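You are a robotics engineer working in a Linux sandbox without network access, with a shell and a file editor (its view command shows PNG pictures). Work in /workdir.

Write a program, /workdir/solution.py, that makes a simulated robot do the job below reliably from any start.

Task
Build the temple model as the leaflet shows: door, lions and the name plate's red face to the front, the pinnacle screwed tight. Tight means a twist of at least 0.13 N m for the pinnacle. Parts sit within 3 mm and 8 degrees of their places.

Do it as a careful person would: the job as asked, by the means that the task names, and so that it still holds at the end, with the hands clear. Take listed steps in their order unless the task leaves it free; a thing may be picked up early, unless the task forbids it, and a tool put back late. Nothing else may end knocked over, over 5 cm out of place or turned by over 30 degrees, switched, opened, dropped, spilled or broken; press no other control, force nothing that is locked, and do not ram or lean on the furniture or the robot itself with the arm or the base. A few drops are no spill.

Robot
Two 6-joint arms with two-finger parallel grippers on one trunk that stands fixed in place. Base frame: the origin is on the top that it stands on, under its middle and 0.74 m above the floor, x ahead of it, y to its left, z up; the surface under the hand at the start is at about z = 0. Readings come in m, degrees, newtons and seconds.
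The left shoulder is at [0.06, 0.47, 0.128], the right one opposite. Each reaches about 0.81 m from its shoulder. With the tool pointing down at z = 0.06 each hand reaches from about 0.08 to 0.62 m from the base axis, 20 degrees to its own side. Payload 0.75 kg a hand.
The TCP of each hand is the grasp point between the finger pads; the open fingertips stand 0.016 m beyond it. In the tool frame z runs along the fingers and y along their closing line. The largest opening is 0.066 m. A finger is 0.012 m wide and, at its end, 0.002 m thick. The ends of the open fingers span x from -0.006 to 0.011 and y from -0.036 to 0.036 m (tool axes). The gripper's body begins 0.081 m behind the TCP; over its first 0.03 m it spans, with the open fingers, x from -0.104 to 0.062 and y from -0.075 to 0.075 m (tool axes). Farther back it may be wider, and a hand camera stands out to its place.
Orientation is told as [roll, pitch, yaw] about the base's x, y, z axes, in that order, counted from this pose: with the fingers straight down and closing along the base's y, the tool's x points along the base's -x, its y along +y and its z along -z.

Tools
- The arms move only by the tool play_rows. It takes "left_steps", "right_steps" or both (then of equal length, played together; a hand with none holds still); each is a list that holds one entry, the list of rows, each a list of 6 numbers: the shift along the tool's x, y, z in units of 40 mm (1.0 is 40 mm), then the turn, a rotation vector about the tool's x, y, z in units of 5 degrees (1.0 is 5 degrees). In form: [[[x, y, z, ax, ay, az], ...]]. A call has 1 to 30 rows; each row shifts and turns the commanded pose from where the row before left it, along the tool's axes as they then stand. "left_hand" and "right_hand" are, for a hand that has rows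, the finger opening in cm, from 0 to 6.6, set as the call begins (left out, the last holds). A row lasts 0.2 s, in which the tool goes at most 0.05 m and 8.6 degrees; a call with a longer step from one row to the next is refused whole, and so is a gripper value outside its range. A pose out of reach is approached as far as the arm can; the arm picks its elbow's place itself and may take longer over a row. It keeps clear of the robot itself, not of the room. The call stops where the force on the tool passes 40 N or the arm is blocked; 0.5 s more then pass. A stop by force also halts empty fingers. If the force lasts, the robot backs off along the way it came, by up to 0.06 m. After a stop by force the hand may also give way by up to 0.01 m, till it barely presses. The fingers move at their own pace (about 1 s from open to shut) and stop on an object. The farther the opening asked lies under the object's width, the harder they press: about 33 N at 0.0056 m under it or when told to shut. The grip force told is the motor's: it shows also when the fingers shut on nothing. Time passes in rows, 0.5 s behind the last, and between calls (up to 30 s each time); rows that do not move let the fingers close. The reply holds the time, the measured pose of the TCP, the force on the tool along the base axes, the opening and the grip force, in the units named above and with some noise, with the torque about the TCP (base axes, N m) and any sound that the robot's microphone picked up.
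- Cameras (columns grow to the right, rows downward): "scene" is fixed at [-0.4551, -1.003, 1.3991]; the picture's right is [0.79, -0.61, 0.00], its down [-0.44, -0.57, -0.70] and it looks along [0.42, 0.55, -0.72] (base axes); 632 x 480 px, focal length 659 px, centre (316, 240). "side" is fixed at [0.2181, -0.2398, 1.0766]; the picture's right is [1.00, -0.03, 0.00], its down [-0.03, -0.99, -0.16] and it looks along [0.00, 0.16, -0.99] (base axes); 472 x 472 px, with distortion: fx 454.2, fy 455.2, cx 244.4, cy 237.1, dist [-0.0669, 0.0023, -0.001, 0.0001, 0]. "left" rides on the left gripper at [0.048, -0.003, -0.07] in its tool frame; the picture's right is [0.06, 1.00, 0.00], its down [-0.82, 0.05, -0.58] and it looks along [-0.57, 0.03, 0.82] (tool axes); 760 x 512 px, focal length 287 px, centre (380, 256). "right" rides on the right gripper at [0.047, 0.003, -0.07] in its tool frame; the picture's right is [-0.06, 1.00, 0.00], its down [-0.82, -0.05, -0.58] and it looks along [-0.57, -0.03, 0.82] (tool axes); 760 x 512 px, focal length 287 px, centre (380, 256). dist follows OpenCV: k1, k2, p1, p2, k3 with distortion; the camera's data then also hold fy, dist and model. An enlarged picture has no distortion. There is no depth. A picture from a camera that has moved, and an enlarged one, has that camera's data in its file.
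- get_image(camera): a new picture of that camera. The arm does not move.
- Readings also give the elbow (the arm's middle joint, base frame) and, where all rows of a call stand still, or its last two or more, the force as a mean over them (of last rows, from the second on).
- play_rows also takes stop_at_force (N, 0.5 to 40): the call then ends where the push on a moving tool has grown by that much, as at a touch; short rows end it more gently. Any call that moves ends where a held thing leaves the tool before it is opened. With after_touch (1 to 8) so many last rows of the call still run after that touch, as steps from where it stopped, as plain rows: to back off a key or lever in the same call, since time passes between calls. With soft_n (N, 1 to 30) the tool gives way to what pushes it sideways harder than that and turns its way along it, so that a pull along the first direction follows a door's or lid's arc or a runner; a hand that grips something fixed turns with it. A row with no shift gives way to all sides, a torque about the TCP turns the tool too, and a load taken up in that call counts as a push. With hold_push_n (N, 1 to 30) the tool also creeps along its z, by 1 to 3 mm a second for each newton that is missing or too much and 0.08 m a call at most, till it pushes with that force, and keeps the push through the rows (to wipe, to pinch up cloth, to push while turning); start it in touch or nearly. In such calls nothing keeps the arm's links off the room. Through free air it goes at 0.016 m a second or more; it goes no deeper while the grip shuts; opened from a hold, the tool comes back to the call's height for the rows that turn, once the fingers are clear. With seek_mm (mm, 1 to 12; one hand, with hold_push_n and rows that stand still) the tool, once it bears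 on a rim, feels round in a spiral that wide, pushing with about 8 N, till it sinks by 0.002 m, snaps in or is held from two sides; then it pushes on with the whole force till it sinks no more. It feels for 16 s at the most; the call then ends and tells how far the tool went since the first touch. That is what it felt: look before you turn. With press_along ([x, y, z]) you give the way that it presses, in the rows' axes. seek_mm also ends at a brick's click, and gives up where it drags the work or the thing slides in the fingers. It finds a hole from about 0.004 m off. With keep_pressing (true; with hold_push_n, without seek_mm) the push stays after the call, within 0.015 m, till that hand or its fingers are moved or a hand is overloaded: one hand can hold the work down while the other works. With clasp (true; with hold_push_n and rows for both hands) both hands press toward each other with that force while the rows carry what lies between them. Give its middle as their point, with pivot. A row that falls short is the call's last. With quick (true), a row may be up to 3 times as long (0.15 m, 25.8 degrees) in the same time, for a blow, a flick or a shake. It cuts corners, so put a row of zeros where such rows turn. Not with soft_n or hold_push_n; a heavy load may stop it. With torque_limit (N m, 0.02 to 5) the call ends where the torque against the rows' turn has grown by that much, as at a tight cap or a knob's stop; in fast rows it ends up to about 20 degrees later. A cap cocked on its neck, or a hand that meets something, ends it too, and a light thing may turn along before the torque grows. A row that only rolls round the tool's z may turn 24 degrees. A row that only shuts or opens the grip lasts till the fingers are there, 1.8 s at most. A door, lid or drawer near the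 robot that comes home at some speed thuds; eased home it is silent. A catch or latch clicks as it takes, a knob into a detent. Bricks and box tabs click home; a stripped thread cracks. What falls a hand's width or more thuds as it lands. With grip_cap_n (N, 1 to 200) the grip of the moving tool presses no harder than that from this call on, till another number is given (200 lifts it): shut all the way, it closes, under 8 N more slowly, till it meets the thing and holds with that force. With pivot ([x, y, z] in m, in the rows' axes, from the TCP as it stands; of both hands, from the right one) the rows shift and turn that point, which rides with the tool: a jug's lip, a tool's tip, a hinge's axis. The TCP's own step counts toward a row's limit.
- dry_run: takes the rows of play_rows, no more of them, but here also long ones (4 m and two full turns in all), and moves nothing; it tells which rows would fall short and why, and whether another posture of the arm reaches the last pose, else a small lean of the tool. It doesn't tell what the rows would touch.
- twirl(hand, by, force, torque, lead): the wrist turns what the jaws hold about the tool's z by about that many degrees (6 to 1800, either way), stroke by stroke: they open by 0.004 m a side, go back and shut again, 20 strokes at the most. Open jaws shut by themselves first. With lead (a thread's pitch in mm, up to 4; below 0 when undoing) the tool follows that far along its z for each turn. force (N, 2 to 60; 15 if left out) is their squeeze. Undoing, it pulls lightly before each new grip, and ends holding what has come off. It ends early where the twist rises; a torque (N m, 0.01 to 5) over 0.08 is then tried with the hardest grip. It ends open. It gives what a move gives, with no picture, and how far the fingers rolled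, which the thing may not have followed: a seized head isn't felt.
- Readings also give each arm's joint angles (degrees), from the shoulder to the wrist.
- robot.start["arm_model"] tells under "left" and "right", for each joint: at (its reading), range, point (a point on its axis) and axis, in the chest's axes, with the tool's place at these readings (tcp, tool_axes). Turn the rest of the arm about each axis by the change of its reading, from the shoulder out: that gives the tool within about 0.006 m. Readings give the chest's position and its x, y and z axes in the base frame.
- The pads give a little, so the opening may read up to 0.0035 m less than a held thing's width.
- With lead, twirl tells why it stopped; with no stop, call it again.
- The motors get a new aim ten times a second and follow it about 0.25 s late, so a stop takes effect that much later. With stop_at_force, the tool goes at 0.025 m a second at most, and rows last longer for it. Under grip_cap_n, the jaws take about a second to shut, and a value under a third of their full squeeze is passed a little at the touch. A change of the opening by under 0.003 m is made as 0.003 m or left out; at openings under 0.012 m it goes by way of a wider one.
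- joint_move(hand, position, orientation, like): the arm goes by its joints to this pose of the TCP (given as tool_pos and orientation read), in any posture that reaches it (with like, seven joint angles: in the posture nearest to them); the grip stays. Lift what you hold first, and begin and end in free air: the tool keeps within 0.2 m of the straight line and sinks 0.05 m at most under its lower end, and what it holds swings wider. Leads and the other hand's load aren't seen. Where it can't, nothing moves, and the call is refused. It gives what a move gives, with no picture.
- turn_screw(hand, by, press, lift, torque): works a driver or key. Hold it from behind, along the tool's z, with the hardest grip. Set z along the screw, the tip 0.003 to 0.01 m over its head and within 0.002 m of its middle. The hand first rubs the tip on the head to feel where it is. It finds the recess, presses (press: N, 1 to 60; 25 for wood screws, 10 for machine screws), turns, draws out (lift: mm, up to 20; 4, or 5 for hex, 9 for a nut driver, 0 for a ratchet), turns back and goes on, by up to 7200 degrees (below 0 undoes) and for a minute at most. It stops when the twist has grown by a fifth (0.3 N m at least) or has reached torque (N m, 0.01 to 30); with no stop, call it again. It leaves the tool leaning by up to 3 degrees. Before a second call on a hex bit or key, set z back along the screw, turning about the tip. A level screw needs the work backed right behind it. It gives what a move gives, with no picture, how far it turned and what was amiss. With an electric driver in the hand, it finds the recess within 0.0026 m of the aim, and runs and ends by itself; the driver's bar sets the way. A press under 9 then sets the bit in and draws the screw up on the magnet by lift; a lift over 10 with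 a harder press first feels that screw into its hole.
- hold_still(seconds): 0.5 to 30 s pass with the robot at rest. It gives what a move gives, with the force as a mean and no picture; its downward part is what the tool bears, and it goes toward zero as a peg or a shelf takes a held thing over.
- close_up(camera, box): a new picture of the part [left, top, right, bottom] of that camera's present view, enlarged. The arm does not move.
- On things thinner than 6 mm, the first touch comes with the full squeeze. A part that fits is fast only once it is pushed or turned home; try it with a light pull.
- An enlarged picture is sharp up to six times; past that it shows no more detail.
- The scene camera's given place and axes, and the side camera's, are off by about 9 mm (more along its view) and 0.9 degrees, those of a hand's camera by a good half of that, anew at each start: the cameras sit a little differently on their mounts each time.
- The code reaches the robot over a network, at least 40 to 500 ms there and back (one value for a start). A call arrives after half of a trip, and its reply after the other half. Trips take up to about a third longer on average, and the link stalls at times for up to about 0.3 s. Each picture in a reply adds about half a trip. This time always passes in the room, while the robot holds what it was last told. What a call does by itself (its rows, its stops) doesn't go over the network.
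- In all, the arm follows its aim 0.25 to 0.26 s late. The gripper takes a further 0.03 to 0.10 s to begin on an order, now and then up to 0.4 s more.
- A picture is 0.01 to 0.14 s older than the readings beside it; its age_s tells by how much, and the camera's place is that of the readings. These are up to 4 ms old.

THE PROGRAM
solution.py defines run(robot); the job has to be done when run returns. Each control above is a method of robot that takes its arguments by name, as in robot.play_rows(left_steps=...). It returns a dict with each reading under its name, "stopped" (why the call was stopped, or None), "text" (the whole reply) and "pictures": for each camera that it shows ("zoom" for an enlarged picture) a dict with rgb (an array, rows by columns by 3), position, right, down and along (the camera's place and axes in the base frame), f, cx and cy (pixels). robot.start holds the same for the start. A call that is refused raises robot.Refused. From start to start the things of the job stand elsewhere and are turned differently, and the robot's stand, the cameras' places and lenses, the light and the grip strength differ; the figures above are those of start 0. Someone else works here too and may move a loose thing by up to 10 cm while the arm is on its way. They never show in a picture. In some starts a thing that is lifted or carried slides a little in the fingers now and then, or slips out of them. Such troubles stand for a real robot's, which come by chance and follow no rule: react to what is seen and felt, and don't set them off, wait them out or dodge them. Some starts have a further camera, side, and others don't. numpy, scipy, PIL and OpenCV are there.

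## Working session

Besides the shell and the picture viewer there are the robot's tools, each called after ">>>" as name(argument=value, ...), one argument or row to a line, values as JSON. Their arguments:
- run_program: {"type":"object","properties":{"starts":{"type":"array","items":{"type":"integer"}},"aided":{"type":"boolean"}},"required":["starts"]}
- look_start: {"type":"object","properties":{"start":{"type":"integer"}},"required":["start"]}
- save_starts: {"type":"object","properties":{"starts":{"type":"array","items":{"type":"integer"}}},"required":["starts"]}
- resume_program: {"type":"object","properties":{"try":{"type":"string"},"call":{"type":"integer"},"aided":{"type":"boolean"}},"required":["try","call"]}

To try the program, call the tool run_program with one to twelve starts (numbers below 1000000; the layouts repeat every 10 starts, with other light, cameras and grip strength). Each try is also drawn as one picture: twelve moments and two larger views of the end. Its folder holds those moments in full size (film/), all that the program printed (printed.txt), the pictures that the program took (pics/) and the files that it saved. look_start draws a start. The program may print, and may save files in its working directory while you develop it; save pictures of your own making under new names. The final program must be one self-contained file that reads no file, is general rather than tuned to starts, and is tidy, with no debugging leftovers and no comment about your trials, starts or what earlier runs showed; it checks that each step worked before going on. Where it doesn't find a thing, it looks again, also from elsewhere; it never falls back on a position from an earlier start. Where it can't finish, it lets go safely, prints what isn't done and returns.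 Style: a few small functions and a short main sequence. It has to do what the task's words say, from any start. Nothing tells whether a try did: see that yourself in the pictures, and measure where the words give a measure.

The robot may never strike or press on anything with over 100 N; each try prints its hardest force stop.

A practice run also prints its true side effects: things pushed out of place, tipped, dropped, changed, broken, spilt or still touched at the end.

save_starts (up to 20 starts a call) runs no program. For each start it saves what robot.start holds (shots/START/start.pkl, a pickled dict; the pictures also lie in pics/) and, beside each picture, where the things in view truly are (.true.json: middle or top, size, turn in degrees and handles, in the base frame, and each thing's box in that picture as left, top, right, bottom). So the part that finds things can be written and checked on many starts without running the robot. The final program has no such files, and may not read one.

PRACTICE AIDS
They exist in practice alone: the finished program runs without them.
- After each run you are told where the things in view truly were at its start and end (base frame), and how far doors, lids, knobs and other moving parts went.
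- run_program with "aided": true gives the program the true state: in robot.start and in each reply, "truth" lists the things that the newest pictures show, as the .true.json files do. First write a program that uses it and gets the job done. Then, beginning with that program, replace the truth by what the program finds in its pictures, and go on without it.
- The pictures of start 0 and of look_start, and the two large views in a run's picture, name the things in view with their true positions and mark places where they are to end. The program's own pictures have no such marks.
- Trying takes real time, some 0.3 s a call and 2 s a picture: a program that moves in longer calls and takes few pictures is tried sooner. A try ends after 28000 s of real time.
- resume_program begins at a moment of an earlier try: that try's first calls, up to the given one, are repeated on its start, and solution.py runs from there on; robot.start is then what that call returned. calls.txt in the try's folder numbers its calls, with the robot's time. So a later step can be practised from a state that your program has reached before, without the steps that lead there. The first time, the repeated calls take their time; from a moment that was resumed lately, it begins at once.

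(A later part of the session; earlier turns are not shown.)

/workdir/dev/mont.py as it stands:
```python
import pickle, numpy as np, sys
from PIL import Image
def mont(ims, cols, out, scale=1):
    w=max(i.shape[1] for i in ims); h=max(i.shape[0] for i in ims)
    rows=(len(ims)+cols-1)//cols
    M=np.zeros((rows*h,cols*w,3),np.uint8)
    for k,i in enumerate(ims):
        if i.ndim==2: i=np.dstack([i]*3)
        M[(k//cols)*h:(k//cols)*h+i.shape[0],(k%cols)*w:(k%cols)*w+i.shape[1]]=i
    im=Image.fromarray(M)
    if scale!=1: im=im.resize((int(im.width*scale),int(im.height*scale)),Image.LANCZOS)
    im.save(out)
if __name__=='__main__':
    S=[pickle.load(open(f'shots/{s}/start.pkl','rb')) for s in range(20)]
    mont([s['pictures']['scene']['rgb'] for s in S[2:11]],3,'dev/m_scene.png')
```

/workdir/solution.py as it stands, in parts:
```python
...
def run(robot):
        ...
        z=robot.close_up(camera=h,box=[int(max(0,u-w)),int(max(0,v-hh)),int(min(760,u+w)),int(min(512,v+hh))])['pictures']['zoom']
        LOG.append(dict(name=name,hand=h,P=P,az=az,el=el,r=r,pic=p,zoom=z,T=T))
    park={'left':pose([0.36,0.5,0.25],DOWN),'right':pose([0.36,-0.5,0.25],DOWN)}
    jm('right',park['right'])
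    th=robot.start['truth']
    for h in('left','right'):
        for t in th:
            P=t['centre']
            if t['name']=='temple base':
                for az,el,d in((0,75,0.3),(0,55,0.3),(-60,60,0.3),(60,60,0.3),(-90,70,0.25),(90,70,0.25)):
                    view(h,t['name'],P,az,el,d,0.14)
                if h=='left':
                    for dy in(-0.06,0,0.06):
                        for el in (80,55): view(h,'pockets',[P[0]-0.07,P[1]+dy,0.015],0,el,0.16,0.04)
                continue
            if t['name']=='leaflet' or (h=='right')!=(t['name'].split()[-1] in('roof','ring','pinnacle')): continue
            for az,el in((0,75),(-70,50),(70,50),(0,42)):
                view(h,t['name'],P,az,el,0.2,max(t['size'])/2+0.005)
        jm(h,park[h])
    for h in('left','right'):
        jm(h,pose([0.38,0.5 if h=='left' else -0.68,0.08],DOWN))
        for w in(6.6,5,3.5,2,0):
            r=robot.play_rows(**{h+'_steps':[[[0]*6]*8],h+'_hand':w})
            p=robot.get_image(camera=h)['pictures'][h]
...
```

View /workdir/dev/m.png

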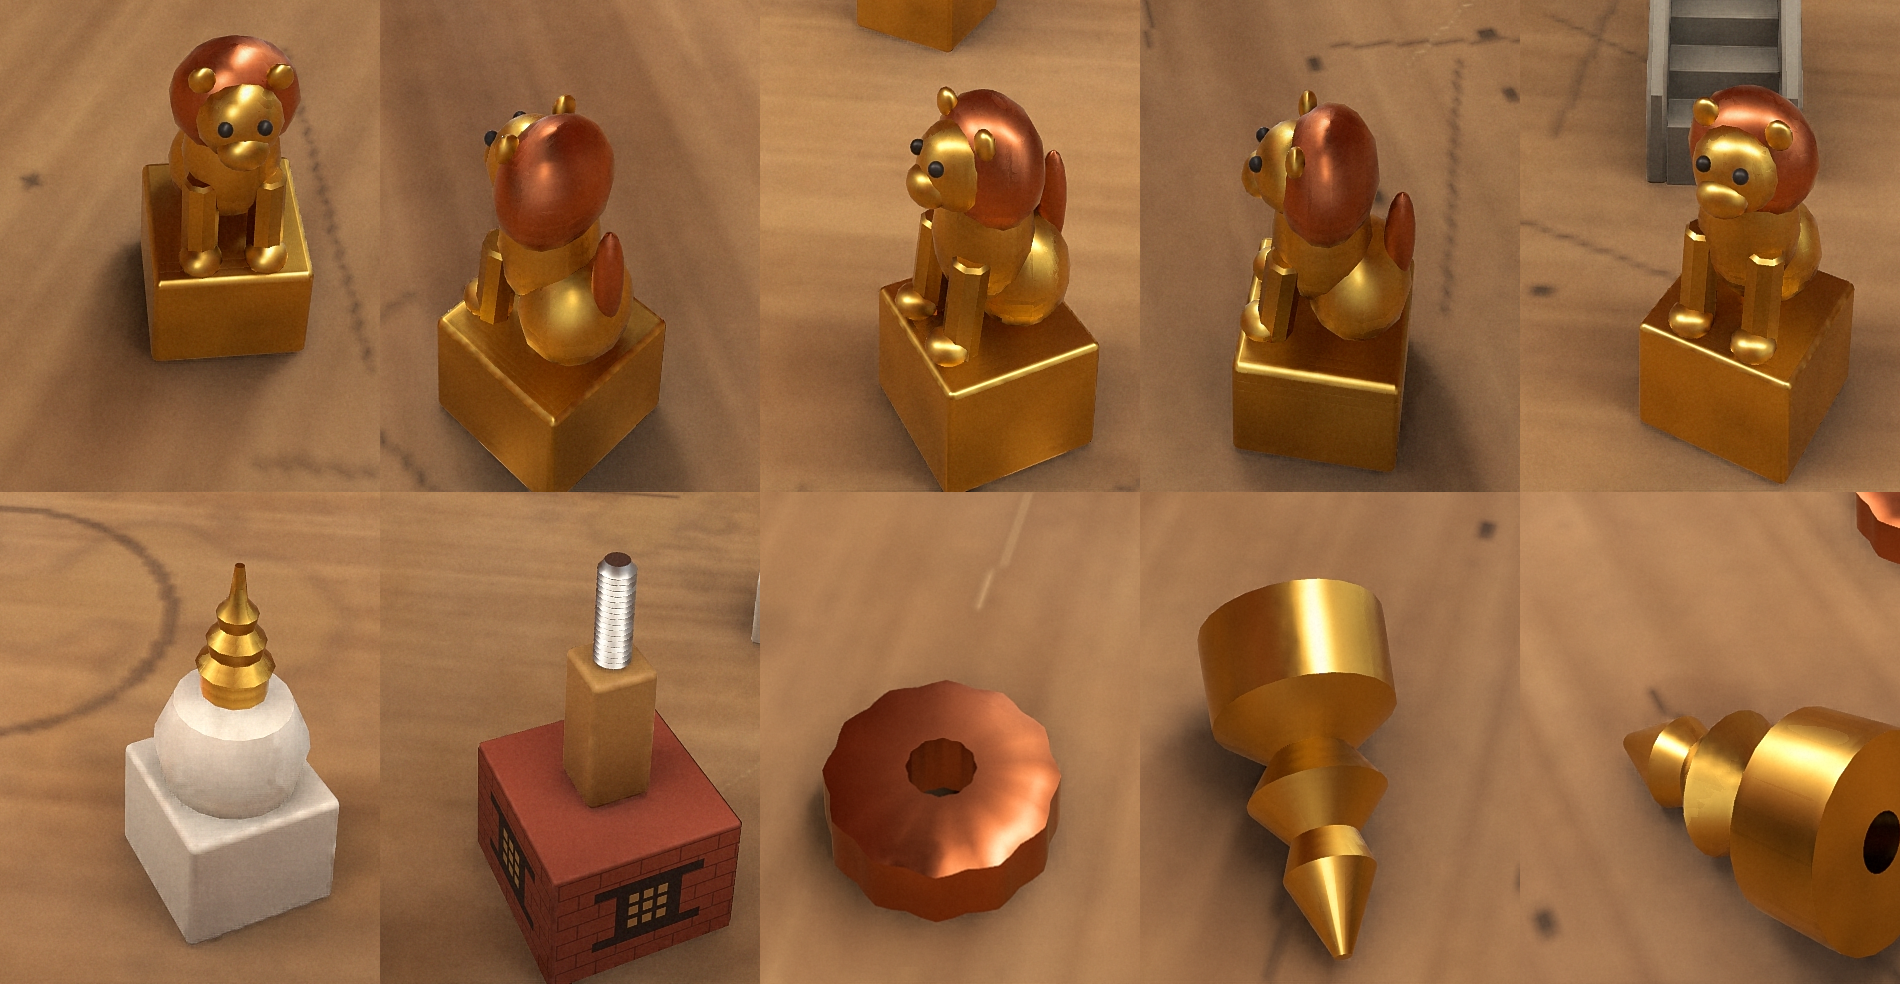

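View /workdir/dev/m2.png

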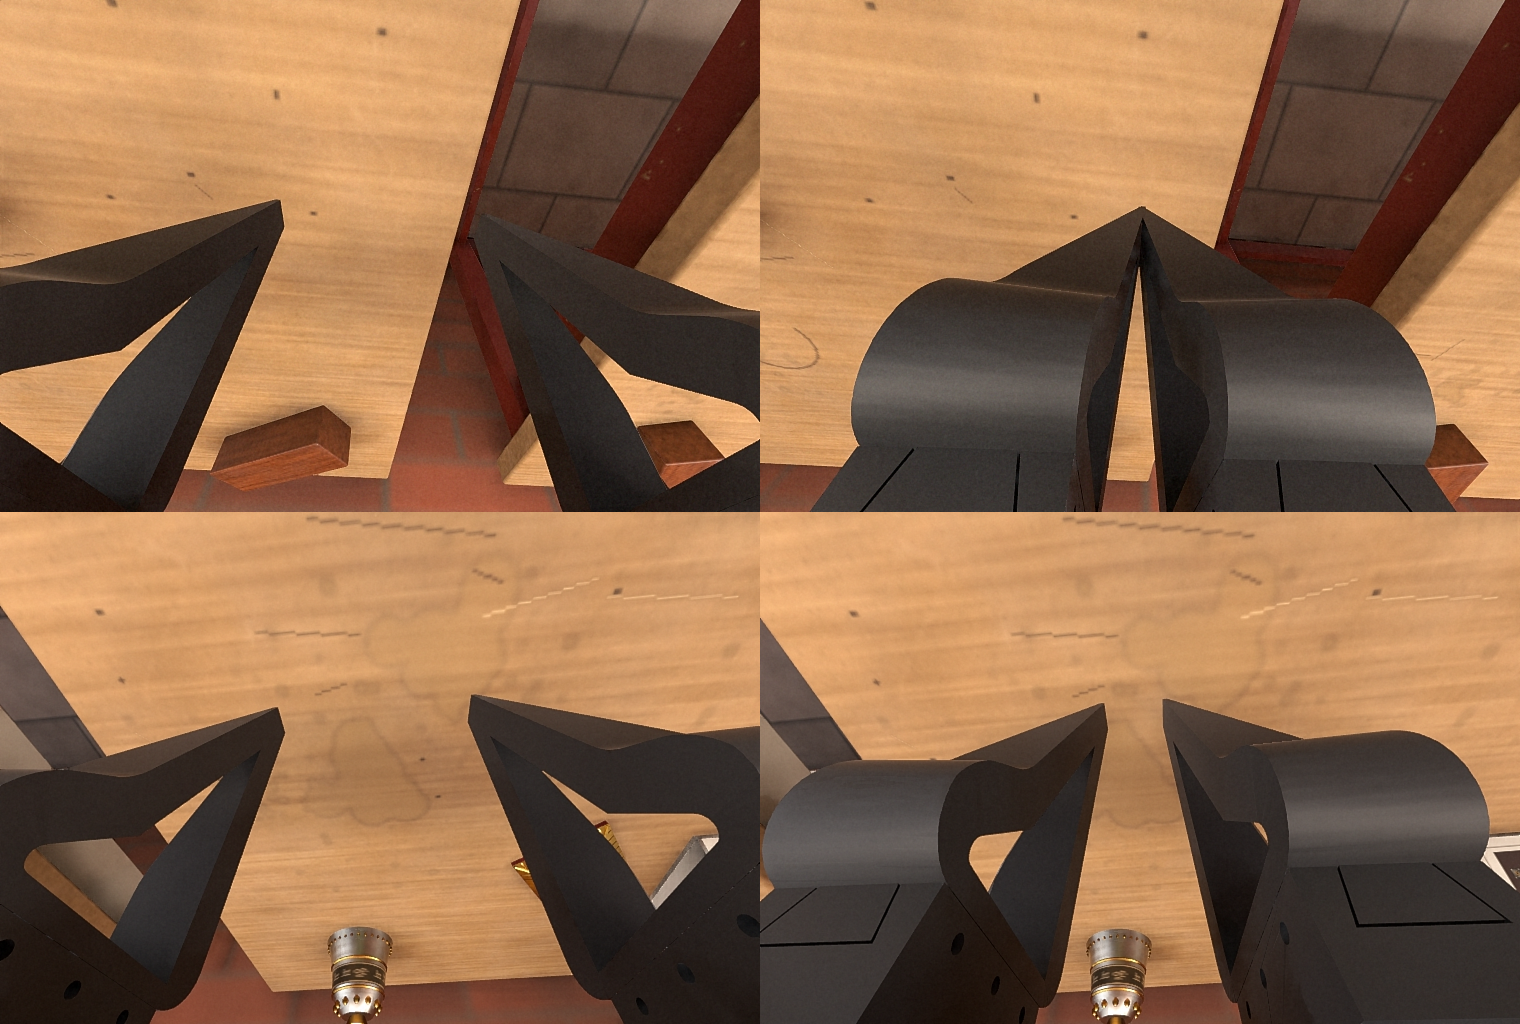

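```bash
mkdir -p /workdir/dev/src; cd /workdir/dev; cat > src/a_geometry.py <<'E'
import itertools

import cv2
import numpy as np
from scipy.spatial import ConvexHull
from scipy.spatial.transform import Rotation

# ---------------------------------------------------------------- poses (mm, radians)

DEG = np.pi / 180
UP = np.array([0.0, 0, 1])
inv, norm = np.linalg.inv, np.linalg.norm


def rot(vector):
    return cv2.Rodrigues(np.asarray(vector, float))[0]


def rotvec(R):
    return Rotation.from_matrix(R).as_rotvec()


def pose(p=(0, 0, 0), R=np.eye(3)):
    T = np.eye(4)
    T[:3, :3], T[:3, 3] = R, p
    return T


def flat(x, y, z=0.0, yaw=0.0):
    return pose((x, y, z), rot(UP * yaw))


def apply(T, points):
    return np.asarray(points, float) @ T[:3, :3].T + T[:3, 3]


def nudged(T, twist):
    """T shifted and turned about its own origin, along the room's axes."""
    return pose(T[:3, 3] + twist[:3], rot(twist[3:]) @ T[:3, :3])


def gap(A, B):
    """The twist that takes B to A."""
    return np.r_[A[:3, 3] - B[:3, 3], rotvec(A[:3, :3] @ B[:3, :3].T)]


def lifted(T, height):
    return pose(UP * height) @ T


def yaw_of(T):
    return np.arctan2(T[1, 0] - T[0, 1], T[0, 0] + T[1, 1])


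def unit(v):
    return v / (norm(v, axis=-1, keepdims=True) + 1e-12)


def spread(n):
    """n numbers in [0, 1), of which those under any bound are evenly spaced."""
    return (np.arange(n) * 0.6180339887) % 1


# ---------------------------------------------------------------- shapes made of convex solids

class Solid:
    """The convex hull of some points, with a colour and a radius on its edges."""

    def __init__(self, points, colour=None, radius=0.0):
        self.hull = ConvexHull(np.asarray(points, float))
        self.colour, self.radius = colour, radius
        self.points = self.hull.points[self.hull.vertices]
        self.planes = np.unique(self.hull.equations.round(5), axis=0)
        self.middle = self.points.mean(0)
        self.reach = norm(self.points - self.middle, axis=1).max()

    def depth(self, points):
        """How far points lie inside (below 0: outside)."""
        return -(points @ self.planes[:, :3].T + self.planes[:, 3]).max(1)

    def hides(self, eye, points):
        ray = points - eye
        length = norm(ray, axis=1)
        near = norm(np.cross(ray, self.middle - eye), axis=1) < self.reach * length
        start = self.planes[:, :3] @ eye + self.planes[:, 3] + 0.02
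        slope = ray[near] @ self.planes[:, :3].T + 1e-12
        cut = -start / slope
        enter = np.where(slope < 0, cut, 0).max(1, initial=0)
        leave = np.where(slope > 0, cut, 1).min(1, initial=1)
        near[near] = enter < leave
        return near

    def edge_samples(self):
        """Rows of: point, direction, the two face normals, length, radius."""
        hull, rows = self.hull, []
        for face, corner in itertools.product(range(len(hull.simplices)), range(3)):
            other = hull.neighbors[face, corner]
            n1, n2 = hull.equations[face, :3], hull.equations[other, :3]
            a, b = hull.points[np.delete(hull.simplices[face], corner)]
            length = norm(b - a)
            if other > face and n1 @ n2 < 0.9999 and length > 0.3:
                n = int(length / 0.6) + 1
                along = a + np.outer((np.arange(n) + 0.5) / n, b - a)
                rest = np.r_[(b - a) / length, n1, n2, length / n, self.radius]
                rows.append(np.c_[along, np.tile(rest, (n, 1))])
        return np.vstack(rows)

    def face_samples(self, pitch):
        """Rows of: point, normal, area, colour."""
        corners = self.hull.points[self.hull.simplices]
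        area = norm(np.cross(corners[:, 1] - corners[:, 0], corners[:, 2] - corners[:, 0]), axis=1) / 2
        n = int(area.sum() / pitch ** 2) + 1
        face = np.searchsorted(np.cumsum(area), (np.arange(n) + 0.5) / n * area.sum())
        u, v = np.sqrt((np.arange(n) * 0.7548776662) % 1), (np.arange(n) * 0.5698402910) % 1
        points = np.einsum('nk,nkd->nd', np.c_[1 - u, u * v, u * (1 - v)], corners[face])
        colour = -1 if self.colour is None else self.colour
        return np.c_[points, self.hull.equations[face, :3], np.full(n, area.sum() / n), np.full(n, colour)]


def box(x, y, z, colour=None, radius=0.0):
    """x, y, z are (from, to); a single number is a width about the axis."""
    x, y = [(-s / 2, s / 2) if np.isscalar(s) else s for s in (x, y)]
    return Solid(list(itertools.product(x, y, z)), colour, radius)


def lathe(profile, colour=None, sides=32, at=(0, 0), phase=0.0):
    """A convex profile of (radius, height) turned about an upright axis."""
    turn = (np.arange(sides) + phase) * 2 * np.pi / sides
    return Solid([(at[0] + r * np.cos(a), at[1] + r * np.sin(a), z) for r, z in profile for a in turn], colour)


def ball(middle, radii, colour):
    ring = [(np.cos(a), np.sin(a)) for a in np.linspace(-82, 82, 10) * DEG]
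    return Solid(lathe(ring, sides=18).points * radii + middle, colour)


def turned(solid, yaw):
    return Solid(apply(flat(0, 0, 0, yaw), solid.points), solid.colour, solid.radius)


class Shape:
    """Solids, with points sampled on their edges and faces."""

    def __init__(self, solids):
        self.solids = solids
        self.points = np.vstack([s.points for s in solids])
        low, high = self.points.min(0), self.points.max(0)
        self.middle, self.size = (low + high) / 2, high - low
        self.reach = norm(self.points - self.middle, axis=1).max()
        edges = np.vstack([s.edge_samples() for s in solids])
        p, n1, n2 = edges[:, :3], edges[:, 6:9], edges[:, 9:12]
        across, out = unit(n1 - n2) * 0.4, unit(n1 + n2) * 0.4
        seam = ((self.depth(p + across - out * 0.6) > 0) & (self.depth(p - across - out * 0.6) > 0)
                & (n1 * n2).sum(1).__lt__(0.5) & (self.depth(p + out) < -0.25)
                & (np.maximum(self.depth(p + across * 4 - out * 4.2), self.depth(p - across * 4 - out * 4.2)) > 1e9))
        self.edges = edges[(self.depth(p) < 0.02) & ~seam]
        faces = np.vstack([s.face_samples(self.reach / 30) for s in solids])
        self.faces = faces[(self.depth(faces[:, :3] + 0.02 * faces[:, 3:6]) < 0) & (faces[:, 7] >= 0)]

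    def depth(self, points):
        return np.max([s.depth(points) for s in self.solids], axis=0)

    def hides(self, eye, points):
        hidden = np.zeros(len(points), bool)
        for solid in self.solids:
            hidden[~hidden] = solid.hides(eye, points[~hidden])
        return hidden
E
python3 - <<'E'
import re
s=open('/workdir/dev/src/a_geometry.py').read()
a=s.index("        p, n1, n2 = edges[:, :3]"); b=s.index("        faces = np.vstack([s.face_samples")
s=s[:a]+"        self.edges = edges[self.depth(edges[:, :3]) < 0.02]\n"+s[b:]
open('/workdir/dev/src/a_geometry.py','w').write(s)
E
cat > src/c_vision.py <<'E'


# ---------------------------------------------------------------- pictures and fitting

class Picture:
    def __init__(self, data):
        self.rgb = np.asarray(data['rgb'], np.float32)
        self.f, self.centre = data['f'], np.array([data['cx'], data['cy']]) - 0.5
        self.size = np.array(self.rgb.shape[1::-1])

    def project(self, points):
        """Pixels of points given in the camera's frame."""
        return points[..., :2] / np.maximum(points[..., 2:], 1) * self.f + self.centre

    def holds(self, pixels, margin=3):
        return ((pixels > margin) & (pixels < self.size - 1 - margin)).all(-1)


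class Posed:
    """Something with a pose T in the room; doubt is its spread (mm and degrees), None if it is known."""

    def __init__(self, T, doubt=None):
        self.T, self.doubt = T, doubt


class Body(Posed):
    def __init__(self, shape, T, doubt=None):
        super().__init__(T, doubt)
        self.shape = shape

    @property
    def middle(self):
        return apply(self.T, self.shape.middle)


class View(Posed):
    """Pictures from one camera pose; blind holds shapes that ride with the camera and block its sight."""

    def __init__(self, pictures, T, doubt=None, blind=()):
        super().__init__(T, doubt)
        self.pictures, self.blind = pictures, blind


def in_sight(view, picture, points, bodies):
    """Which points of the room show in the picture."""
    local = apply(inv(view.T), points)
    seen = (local[:, 2] > 10) & picture.holds(picture.project(local))
    for shape, T in [(b.shape, b.T) for b in bodies] + [(b.shape, view.T @ b.T) for b in view.blind]:
        back = inv(T)
        seen[seen] = ~shape.hides(apply(back, view.T[:3, 3]), apply(back, points[seen]))
    return seen


def outline(view, picture, body, others, spacing):
    """Points on the body's visible edges: places in the room, pixels, and normals in the picture."""
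    rows = body.shape.edges
    eye = apply(inv(body.T), view.T[:3, 3])
    distance = norm(eye - rows[:, :3], axis=1)
    sight = (eye - rows[:, :3]) / distance[:, None]
    face1, face2 = (sight * rows[:, 6:9]).sum(1), (sight * rows[:, 9:12]).sum(1)
    crease = ((rows[:, 6:9] * rows[:, 9:12]).sum(1) < 0.8) & (np.minimum(face1, face2) > 0.08)
    rim = face1 * face2 < 0
    length = rows[:, 12] * np.sqrt(1.001 - (sight * rows[:, 3:6]).sum(1) ** 2) * picture.f / distance
    keep = (crease | rim) & (spread(len(rows)) < length / spacing)
    keep[keep] = in_sight(view, picture, apply(body.T, rows[keep, :3]), [body] + others)
    rows, sight, rim = rows[keep], sight[keep], rim[keep]
    both = rows[:, 6:9] + rows[:, 9:12]
    outward = np.cross(sight, rows[:, 3:6])
    outward = unit(np.where(rim[:, None], outward * np.sign((outward * both).sum(1))[:, None], both))
    points = apply(body.T, rows[:, :3] + rows[:, 13:14] * (outward - both))
    local = apply(inv(view.T), points)
    pixels = picture.project(local)
    along = unit(picture.project(local + 0.1 * rows[:, 3:6] @ body.T[:3, :3].T @ view.T[:3, :3]) - pixels)
    return points, pixels, along[:, ::-1] * (1, -1)


def edge_offsets(picture, pixels, normals, reach):
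    """How far along each normal the picture's edge lies (pixels), and how clear it is (0 to 1)."""
    step = max(0.7, reach / 10)
    count = int(reach / step) + 2
    offsets = np.arange(-count, count + 1) * step
    line = pixels[:, None] + normals[:, None] * offsets[:, None]
    aside = normals[:, None, ::-1] * (1, -1)
    profile = np.mean([cv2.remap(picture.rgb, (line + k * aside).astype(np.float32), None, cv2.INTER_LINEAR,
                                 borderMode=cv2.BORDER_REPLICATE) for k in (-3, -1.5, 0, 1.5, 3)], axis=0)
    slope = norm(profile[:, 2:] - profile[:, :-2], axis=2) / (profile[:, 1:-1].mean(2) + 60)
    before, here, after = slope[:, :-2], slope[:, 1:-1], slope[:, 2:]
    peak = (here >= before) & (here > after)
    clear = here ** 2 / (here ** 2 + 0.09 ** 2)
    merit = peak * clear * here ** 0.3 * np.exp(-(offsets[2:-2] / reach) ** 2 * 1.5)
    best = np.arange(len(pixels)), merit.argmax(1)
    fine = (after - before)[best] / (4 * here - 2 * before - 2 * after + 1e-9)[best]
    return offsets[2:-2][best[1]] + np.clip(fine, -0.5, 0.5) * step, (peak * clear)[best]


def edge_terms(view, picture, body, others, reach_mm):
    """Linear equations on the body's shift and turn about the room's origin, from one picture."""
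    scale = picture.f / norm(body.middle - view.T[:3, 3])
    spacing = np.clip(body.shape.reach * scale / 40, 3, 7)
    points, pixels, normals = outline(view, picture, body, others, spacing)
    if len(points) < 5:
        return np.zeros((0, 6)), np.zeros(0), np.zeros(0), np.zeros(0)
    reach = max(2.0, reach_mm * scale)
    offsets, clear = edge_offsets(picture, pixels, normals, reach)
    local = apply(inv(view.T), points)
    pull = np.c_[normals, -(normals * local[:, :2]).sum(1) / local[:, 2]] * (picture.f / local[:, 2:])
    pull = pull @ view.T[:3, :3].T
    noise = np.hypot(0.8, 0.2 * scale)
    weight = clear / (1 + (offsets / (0.3 * reach)) ** 2) ** 2 / noise ** 2
    found = clear * (np.abs(offsets) < max(1.0, 0.3 * scale))
    return np.c_[pull, np.cross(points, pull)], offsets, weight, found


def fit(views, bodies, screens=(), reaches=(3, 3, 2, 2, 1.2, 1.2, 0.7, 0.7, 0.5)):
    """Moves the doubtful views and bodies till the models' edges lie on the pictures' edges.

    Screens only block the sight. Each body gets a match: the share of its edges that were found."""
    free = [thing for thing in list(views) + list(bodies) if thing.doubt is not None]
    first = [thing.T.copy() for thing in free]
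    prior = np.concatenate([np.asarray(t.doubt) * (1, 1, 1, DEG, DEG, DEG) for t in free] + [[]]) ** -2.0
    for reach in reaches:
        H = np.diag(prior)
        g = prior * np.concatenate([gap(T, thing.T) for T, thing in zip(first, free)] + [[]])
        for body in bodies:
            hits, others = [np.zeros(0)], [b for b in list(bodies) + list(screens) if b is not body]
            for view, picture in [(v, p) for v in views for p in v.pictures]:
                rows, offsets, weight, found = edge_terms(view, picture, body, others, reach)
                J = np.zeros((len(rows), len(g)))
                for k, thing in enumerate(free):
                    if thing is body or thing is view:
                        about = np.c_[rows[:, :3], rows[:, 3:] - np.cross(thing.T[:3, 3], rows[:, :3])]
                        J[:, 6 * k:6 * k + 6] = about if thing is body else -about
                H += J.T @ (J * weight[:, None])
                g += J.T @ (offsets * weight)
                hits.append(found)
            hits = np.concatenate(hits)
            body.match, body.samples = hits.sum() / (len(hits) + 5), len(hits)
        covariance = inv(H)
        for k, thing in enumerate(free):
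            thing.T = nudged(thing.T, 1.3 * (covariance @ g)[6 * k:6 * k + 6])
            thing.spread = np.sqrt(np.diag(covariance))[6 * k:6 * k + 6]
E
cat > lib.py <<'E'
# dev helpers: loads all the source parts into this namespace
import glob as _g, os as _o, pickle, sys, time, json
for _f in sorted(_g.glob('/workdir/dev/src/*.py')):
    exec(compile(open(_f).read(), _f, 'exec'))
from mont import mont
np.set_printoptions(precision=2,suppress=True,linewidth=170)
def camT(p):
    u,_,v=np.linalg.svd(np.c_[p['right'],p['down'],p['along']]); return pose(np.array(p['position'])*1000,u@v)
def draw(view,pic,bodies,screens=(),spacing=3,col=(0,255,0),scale=1):
    im=np.ascontiguousarray(pic.rgb.astype(np.uint8))
    if scale!=1: im=cv2.resize(im,None,fx=scale,fy=scale,interpolation=cv2.INTER_CUBIC if scale>1 else cv2.INTER_AREA)
    for b in bodies:
        _,px,_=outline(view,pic,b,[o for o in list(bodies)+list(screens) if o is not b],spacing/scale)
        for u,v in (px+0.5)*scale-0.5: im[int(round(v)),int(round(u))]=col; im[min(int(round(v))+1,im.shape[0]-1),int(round(u))]=col
    return im
E
cat > pmodels.py <<'E'
# parametric models for measuring
from lib import *
GOLD,RED,PALE,DARK,WOOD,COPPER=range(6)
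SK=0.06
def base(p):
    X,Y,h=p['X'],p['Y'],p['h']; c=p['cx']; top=(h-1,h+SK)
    S=[box(X,Y,(0,h),DARK,p['r'])]
    z=h; nb=p['nb']; nw=p['nw']/2
    for k in (1,2,3):
        w=p[f'w{k}']/2; z1=p[f'z{k}']
        S+=[box((c-w,c+w),(nw,w),(z,z1),RED),box((c-w,c+w),(-w,-nw),(z,z1),RED),box((nb,c+w),2*nw,(z,z1),RED)] if 0 else [box((c-w,c+w),2*w,(z,z1),RED,p['rt'])]
        z=z1
    t=p['t']/2; S.append(box((c-t,c+t),2*t,(z,p['zt']),WOOD,p['rw']))
    k=p['pk']/2
    for y in (p['y1'],-p['y1'],p['y2'],-p['y2']): S.append(box((p['px']-k,p['px']+k),(y-k,y+k),top))
    S.append(box((p['sx']-p['sw']/2,p['sx']+p['sw']/2),p['sl'],top))
    S.append(box((p['nf'],nb),2*nw,top))
    S.append(box((c-p['w3']/2+0.1,nb),2*nw,(z-1,z+SK)))
    sh=Shape(S); e=sh.edges
    sh.edges=e[~((np.abs(e[:,1])<nw-0.3)&(e[:,0]<nb-0.5)&(e[:,2]>h+0.3)|(np.abs(e[:,1])<nw-0.3)&(e[:,0]>p['nf']+1)&(e[:,0]<nb-0.5))]
    return sh
base.p=dict(X=233,Y=216,h=16,cx=36.5,nb=-6,nw=27.5,nf=-54.6,w1=135,w2=109,w3=84.7,z1=29,z2=42,z3=55,t=21.5,zt=65,pk=23.2,px=-65,y1=39.2,y2=83,sx=-100.7,sw=4.3,sl=81.4,r=0.0,rt=0.0,rw=0.8)
def storey(p):
    w,h,t=p['w'],p['h'],p['t']
    S=[box(w,w,(0,h),RED,p['r']),box(t,t,(h,p['zt']),WOOD,p['rw'])]
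    if 'zs' in p: S.append(lathe([(p['rs'],p['zt']),(p['rs'],p['zs']-p['ch']),(p['rs']-p['ch'],p['zs'])],PALE,24))
    return Shape(S)
def roof(p):
    e,c=p['w']/2,p['c']/2
    return Shape([Solid([(sx*a,sy*a,z) for a,z in((e,0),(e,p['ze']),(c,p['zc'])) for sx in(-1,1) for sy in(-1,1)],GOLD),box(2*c,2*c,(p['zc'],p['h']),DARK,p['r']),box(p['hole'],p['hole'],(p['h']-1,p['h']+SK),DARK)])
def stair(p):
    L,W,t=p['L']/2,p['W']/2,p['t']
    prof=[(-L,0),(L,0),(L,p['H']),(L-p['a'],p['H']),(-L,p['h0'])]
    S=[Solid([(x,s*y,z) for x,z in prof for y in(W,W-t)],PALE,p['r']) for s in(-1,1)]
    n=6
    for k in range(n):
        x0=-L+p['x0']+k*p['run']
        S.append(box((x0,L-0.1),2*(W-t),(0.1 if k==0 else p['z0']+(k-1)*p['rise'],p['z0']+k*p['rise']),PALE))
    return Shape(S)
def lion(p):
    S=[box(p['w'],p['w'],(0,p['h']),GOLD,p['r'])]
    for n,c in(('haunch',GOLD),('chest',GOLD),('mane',COPPER),('face',GOLD),('tail',COPPER)):
        S.append(ball((p[n+'x'],0,p[n+'z']),(p[n+'a'],p[n+'b'],p[n+'c']),c))
    for s in(-1,1): S.append(lathe([(p['legr'],p['h']),(p['legr'],p['legz'])],GOLD,8,(p['legx'],s*p['legy'])))
    return Shape(S)
def stupa(p):
    return Shape([box(p['w'],p['w'],(0,p['h']),PALE,p['r']),lathe([(p['r0'],p['h']),(p['r1'],p['z1']),(p['r2'],p['z2']),(p['r3'],p['z3'])],PALE,24),
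      lathe([(p['r4'],p['z3']),(p['r5'],p['z5']),(p['r6'],p['z6'])],GOLD,16),lathe([(p['r6'],p['z6']),(p['r7'],p['z7']),(p['r8'],p['z8'])],GOLD,16),lathe([(p['r8'],p['z8']),(p['r9'],p['z9']),(0.5,p['H'])],GOLD,16)])
def ring(p):
    return Shape([lathe([(p['r'],0),(p['r'],p['h'])],COPPER,28),lathe([(p['hole'],p['h']-1),(p['hole'],p['h']+SK)],None,24)])
def pinn(p):
    return Shape([lathe([(p['r'],0),(p['r'],p['h']),(p['r1'],p['z1'])],GOLD),lathe([(p['r1'],p['z1']),(p['r2'],p['z2']),(p['r3'],p['z3'])],GOLD),lathe([(p['r3'],p['z3']),(p['r4'],p['z4']),(0.4,p['H'])],GOLD),lathe([(p['hole'],-SK),(p['hole'],1)],None,24)])
def plate(p):
    t=p['t']/2
    return Shape([box(2*t,p['L'],(p['z0'],p['z0']+p['H']),GOLD,0.3),box((-t-SK,0),p['L']-2*p['b'],(p['z0']+p['b'],p['z0']+p['H']-p['b']),RED),
       box((-p['bw']/2,-p['g']/2),p['bl'],(0,p['bh']),WOOD,0.8),box((p['g']/2,p['bw']/2),p['bl'],(0,p['bh']),WOOD,0.8)])
M={'temple base':(base,base.p),
'ground storey':(storey,dict(w=54,h=40,t=19,zt=82,r=0.5,rw=0.8)),
'middle storey':(storey,dict(w=42,h=22,t=15,zt=59,r=0.5,rw=0.8)),
'top storey':(storey,dict(w=32,h=20,t=11,zt=44,r=0.5,rw=0.8,zs=64,rs=3,ch=1)),
'large roof':(roof,dict(w=124,c=40,ze=2.5,zc=21,h=29,hole=19,r=0.0)),
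'middle roof':(roof,dict(w=99,c=32,ze=2.5,zc=18,h=26,hole=15,r=0.0)),
'small roof':(roof,dict(w=75,c=24,ze=2.5,zc=17,h=25,hole=12,r=0.0)),
'stair':(stair,dict(L=47,W=26,t=3,H=49,a=7,h0=14,r=0.5,x0=0.1,run=7.8,z0=11,rise=6.6)),
'guardian lion':(lion,dict(w=22,h=16,r=0.7,haunchx=4,haunchz=22,hauncha=6.5,haunchb=6.5,haunchc=6.5,chestx=-1.5,chestz=29,chesta=5.5,chestb=6,chestc=9,manex=0,manez=42,manea=5.5,maneb=8,manec=8,facex=-4.5,facez=42,facea=5,faceb=5.2,facec=5.2,tailx=9.5,tailz=31,taila=1.7,tailb=1.7,tailc=6,legr=2,legz=29,legx=-6.5,legy=4.3)),
'little stupa':(stupa,dict(w=22,h=16,r=0.7,r0=8,r1=9.5,z1=21,r2=9,z2=26,r3=7,z3=30,r4=4,r5=4.7,z5=35,r6=2.5,z6=37.5,r7=3.6,z7=39,r8=1.6,z8=42,r9=2.4,z9=43.5,H=50)),
'lotus ring':(ring,dict(r=12,h=8,hole=3.6)),
'pinnacle':(pinn,dict(r=12,h=13,r1=4,z1=17,r2=8,z2=22,r3=3,z3=27,r4=5,z4=30,H=40,hole=3.2)),
'name plate':(plate,dict(t=3,L=80,z0=5,H=30,b=2.5,bw=36,g=4,bl=60,bh=14))}
E
cat > measure.py <<'E'
from pmodels import *
import os
def truthT(t):
    if t['tilt']>20: return None
    return flat(t['centre'][0]*1000,t['centre'][1]*1000,0,(t['yaw']+90)*DEG)
def coarse(view,pic,body,R):
    k=pic.f/norm(body.middle-view.T[:3,3]); s=min(1,2.0/k)
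    im=cv2.GaussianBlur(cv2.resize(pic.rgb,None,fx=s,fy=s,interpolation=cv2.INTER_AREA),(0,0),0.8); im=np.log(im+40)
    gx=cv2.Sobel(im,-1,1,0)/8; gy=cv2.Sobel(im,-1,0,1)/8
    ch=[]
    for a in np.arange(8)*np.pi/8:
        g=norm(gx*np.cos(a)+gy*np.sin(a),axis=2); g2=norm(-gx*np.sin(a)+gy*np.cos(a),axis=2)
        e=np.maximum(g-g2,0); e=e/(e+0.03); ch.append(cv2.GaussianBlur(cv2.dilate(e.astype(np.float32),np.ones((3,3))),(0,0),1.2))
    r=int(R*k*s); pad=r+400; ch=[np.pad(c,pad) for c in ch]
    big=Picture.__new__(Picture); big.f=pic.f; big.centre=pic.centre+100; big.size=pic.size+200
    _,px,n=outline(view,big,body,[],3/s); px=px-100
    S=np.zeros((2*r+1,2*r+1))
    for (u,v),(a,b) in zip(((px+0.5)*s).astype(int)+pad,n): S+=ch[int(round(np.arctan2(b,a)/np.pi*8))%8][v-r:v+r+1,u-r:u+r+1]
    dv,du=np.array(np.unravel_index(S.argmax(),S.shape))-r
    c=apply(inv(view.T),body.middle); p2=pic.project(c)+np.array([du,dv])/s
    a=unit(c); b=unit(np.r_[(p2-pic.centre)/pic.f,1])
    view.T=view.T@pose(R=rot(np.cross(b,a)))
def views_for(name,logs):
    out=[]
    for st,L in logs:
        for l in L:
            if l['name']==name or (name=='temple base' and l['name']=='pockets'):
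                t=min([t for t in st['truth'] if t['name']==name],key=lambda t:norm(np.array(t['centre'])-l['P']))
                T=truthT(t)
                if T is None:
                    R=rot(UP*(t['yaw']+l.get('dyaw',0))*DEG)@rot([0,t['tilt']*DEG,0]); T=pose(np.array(t['centre'])*1000-R[:,2]*20,R)
                v=View([Picture(l['zoom'])],inv(T)@camT(l['zoom']),[8,8,8,3,3,3]); v.log=l; out.append(v)
    return out
def measure(name,V,fixed=(),rounds=6,R=25,show=None,cols=4,scale=0.6):
    fn,p=M[name]; p=dict(p)
    f='/workdir/dev/params.json'; saved=json.load(open(f)) if os.path.exists(f) else {}
    p.update(saved.get(name,{})) if 'fresh' not in sys.argv else None
    b=Body(fn(p),np.eye(4))
    for v in V: coarse(v,v.pictures[0],b,R); fit([v],[b],reaches=(4,3,3,2,2,2,1.5,1.5,1.2,1.2,1))
    keys=[k for k in p if k not in fixed]; p0=dict(p)
    from scipy.spatial import cKDTree
    for it in range(rounds):
        reach=[2,1.5,1.2,1,0.7,0.7,0.5,0.5,0.5,0.5][it]
        b=Body(fn(p),np.eye(4)); alt=[]
        for k in keys:
            q=dict(p); q[k]+=0.2; alt.append(Body(fn(q),np.eye(4)))
        n=len(keys); H=np.eye(n+6*len(V))*1e-4; g=np.zeros(len(H)); H[:n,:n]=np.eye(n)*0.25; g[:n]=[0.25*(p0[k]-p[k]) for k in keys]
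        for i,v in enumerate(V):
            pic=v.pictures[0]; rows,off,w,found=edge_terms(v,pic,b,[],reach); v.m=found.mean()
            sp=np.clip(b.shape.reach*pic.f/norm(b.middle-v.T[:3,3])/40,3,7)
            _,px,nn=outline(v,pic,b,[],sp); J=np.zeros((len(px),len(g)))
            P,px0,n0=outline(v,pic,b,[],0.01); idx=cKDTree(px0).query(px)[1]
            for j,a in enumerate(alt):
                P2,px2,n2=outline(v,pic,a,[],0.01)
                feat=lambda P,n:np.c_[P,3*(n[:,0]**2-n[:,1]**2),6*n[:,0]*n[:,1]]
                d,ii=cKDTree(feat(P2,n2)).query(feat(P[idx],n0[idx])); J[:,j]=np.where(d<0.8,((px2[ii]-px)*nn).sum(1)/0.2,0)
            J[:,n+6*i:n+6*i+6]=rows; w=w*(v.m>0.15)
            H+=J.T@(J*w[:,None]); g+=J.T@(off*w)
        C=inv(H); x=C@g
        for j,k in enumerate(keys): p[k]+=float(np.clip(1.2*x[j],-1.5,1.5))
        for i,v in enumerate(V):
            tw=1.2*x[n+6*i:n+6*i+6]; v.T=inv(pose(tw[:3],rot(tw[3:])))@v.T
    b=Body(fn(p),np.eye(4))
    print(name,' '.join(f'{k}={p[k]:.2f}'+('?' if C[j,j]>0.3**2 else '') for j,k in enumerate(keys)),'| match',np.array([v.m for v in V]))
    saved[name]=p; json.dump(saved,open(f,'w'))
    return [draw(v,v.pictures[0],[b],scale=scale) for v in V]
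FIX={'temple base':('Y','r','rt','rw'),'ground storey':('w','r','rw'),'middle storey':('w','r','rw'),'top storey':('w','r','rw'),'large roof':('h','r'),'middle roof':('h','r'),'small roof':('h','r'),
'stair':('H','r'),'guardian lion':('w','r'),'little stupa':('w','r'),'lotus ring':('h',),'pinnacle':('r',),'name plate':('L','g','z0')}
if __name__=='__main__':
    logs=[pickle.load(open(f,'rb')) for f in ['/workdir/runs/009_start1/log.pkl']]
    ims=[]
    for name in sys.argv[1].split(','):
        ims+=measure(name,views_for(name,logs),FIX[name],8)[:4]
    mont(ims,4,'/workdir/dev/m.png')
E
time python3 measure.py "temple base,stair,guardian lion,little stupa" fresh
```

```text
temple base X=233.02 h=17.56? cx=36.57 nb=-5.91 nw=27.72 nf=-54.94 w1=134.64 w2=109.57 w3=84.58 z1=29.75? z2=41.39? z3=53.45? t=22.05 zt=64.57? pk=23.39 px=-64.57 y1=39.02 y2=82.91 sx=-100.57 sw=4.30 sl=81.61 | match [0.75 0.86 0.87 0.81 0.79 0.66 0.8 ]
stair L=48.45 W=27.17 t=3.27 a=9.08 h0=13.83 x0=-0.06 run=7.94 z0=11.09 rise=6.58 | match [0.83 0.44 0.48 0.69]
guardian lion h=17.05 haunchx=3.64 haunchz=22.50 hauncha=6.62 haunchb=7.29 haunchc=5.27 chestx=-1.70 chestz=30.46 chesta=6.35 chestb=6.56 chestc=8.49 manex=-0.91 manez=42.46 manea=6.16 maneb=8.57 manec=8.84 facex=-5.97 facez=43.51 facea=4.28 faceb=5.57 facec=4.96 tailx=8.85 tailz=32.74 taila=1.59 tailb=2.14 tailc=7.47 legr=2.27 legz=30.75 legx=-6.38 legy=4.52 | match [0.56 0.62 0.72 0.64 0.62 0.67 0.72 0.57]
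little stupa h=16.09 r0=8.45 r1=10.44 z1=22.58 r2=9.23 z2=25.62? r3=7.91 z3=28.88 r4=2.93 r5=5.12 z5=34.83 r6=2.86 z6=37.77? r7=3.93 z7=38.88 r8=1.09? z8=41.90? r9=2.73 z9=42.86 H=48.05 | match [0.78 0.75 0.75 0.73 0.73 0.73]
real	0m51.525s
user	1m29.470s
sys	0m0.523s
```

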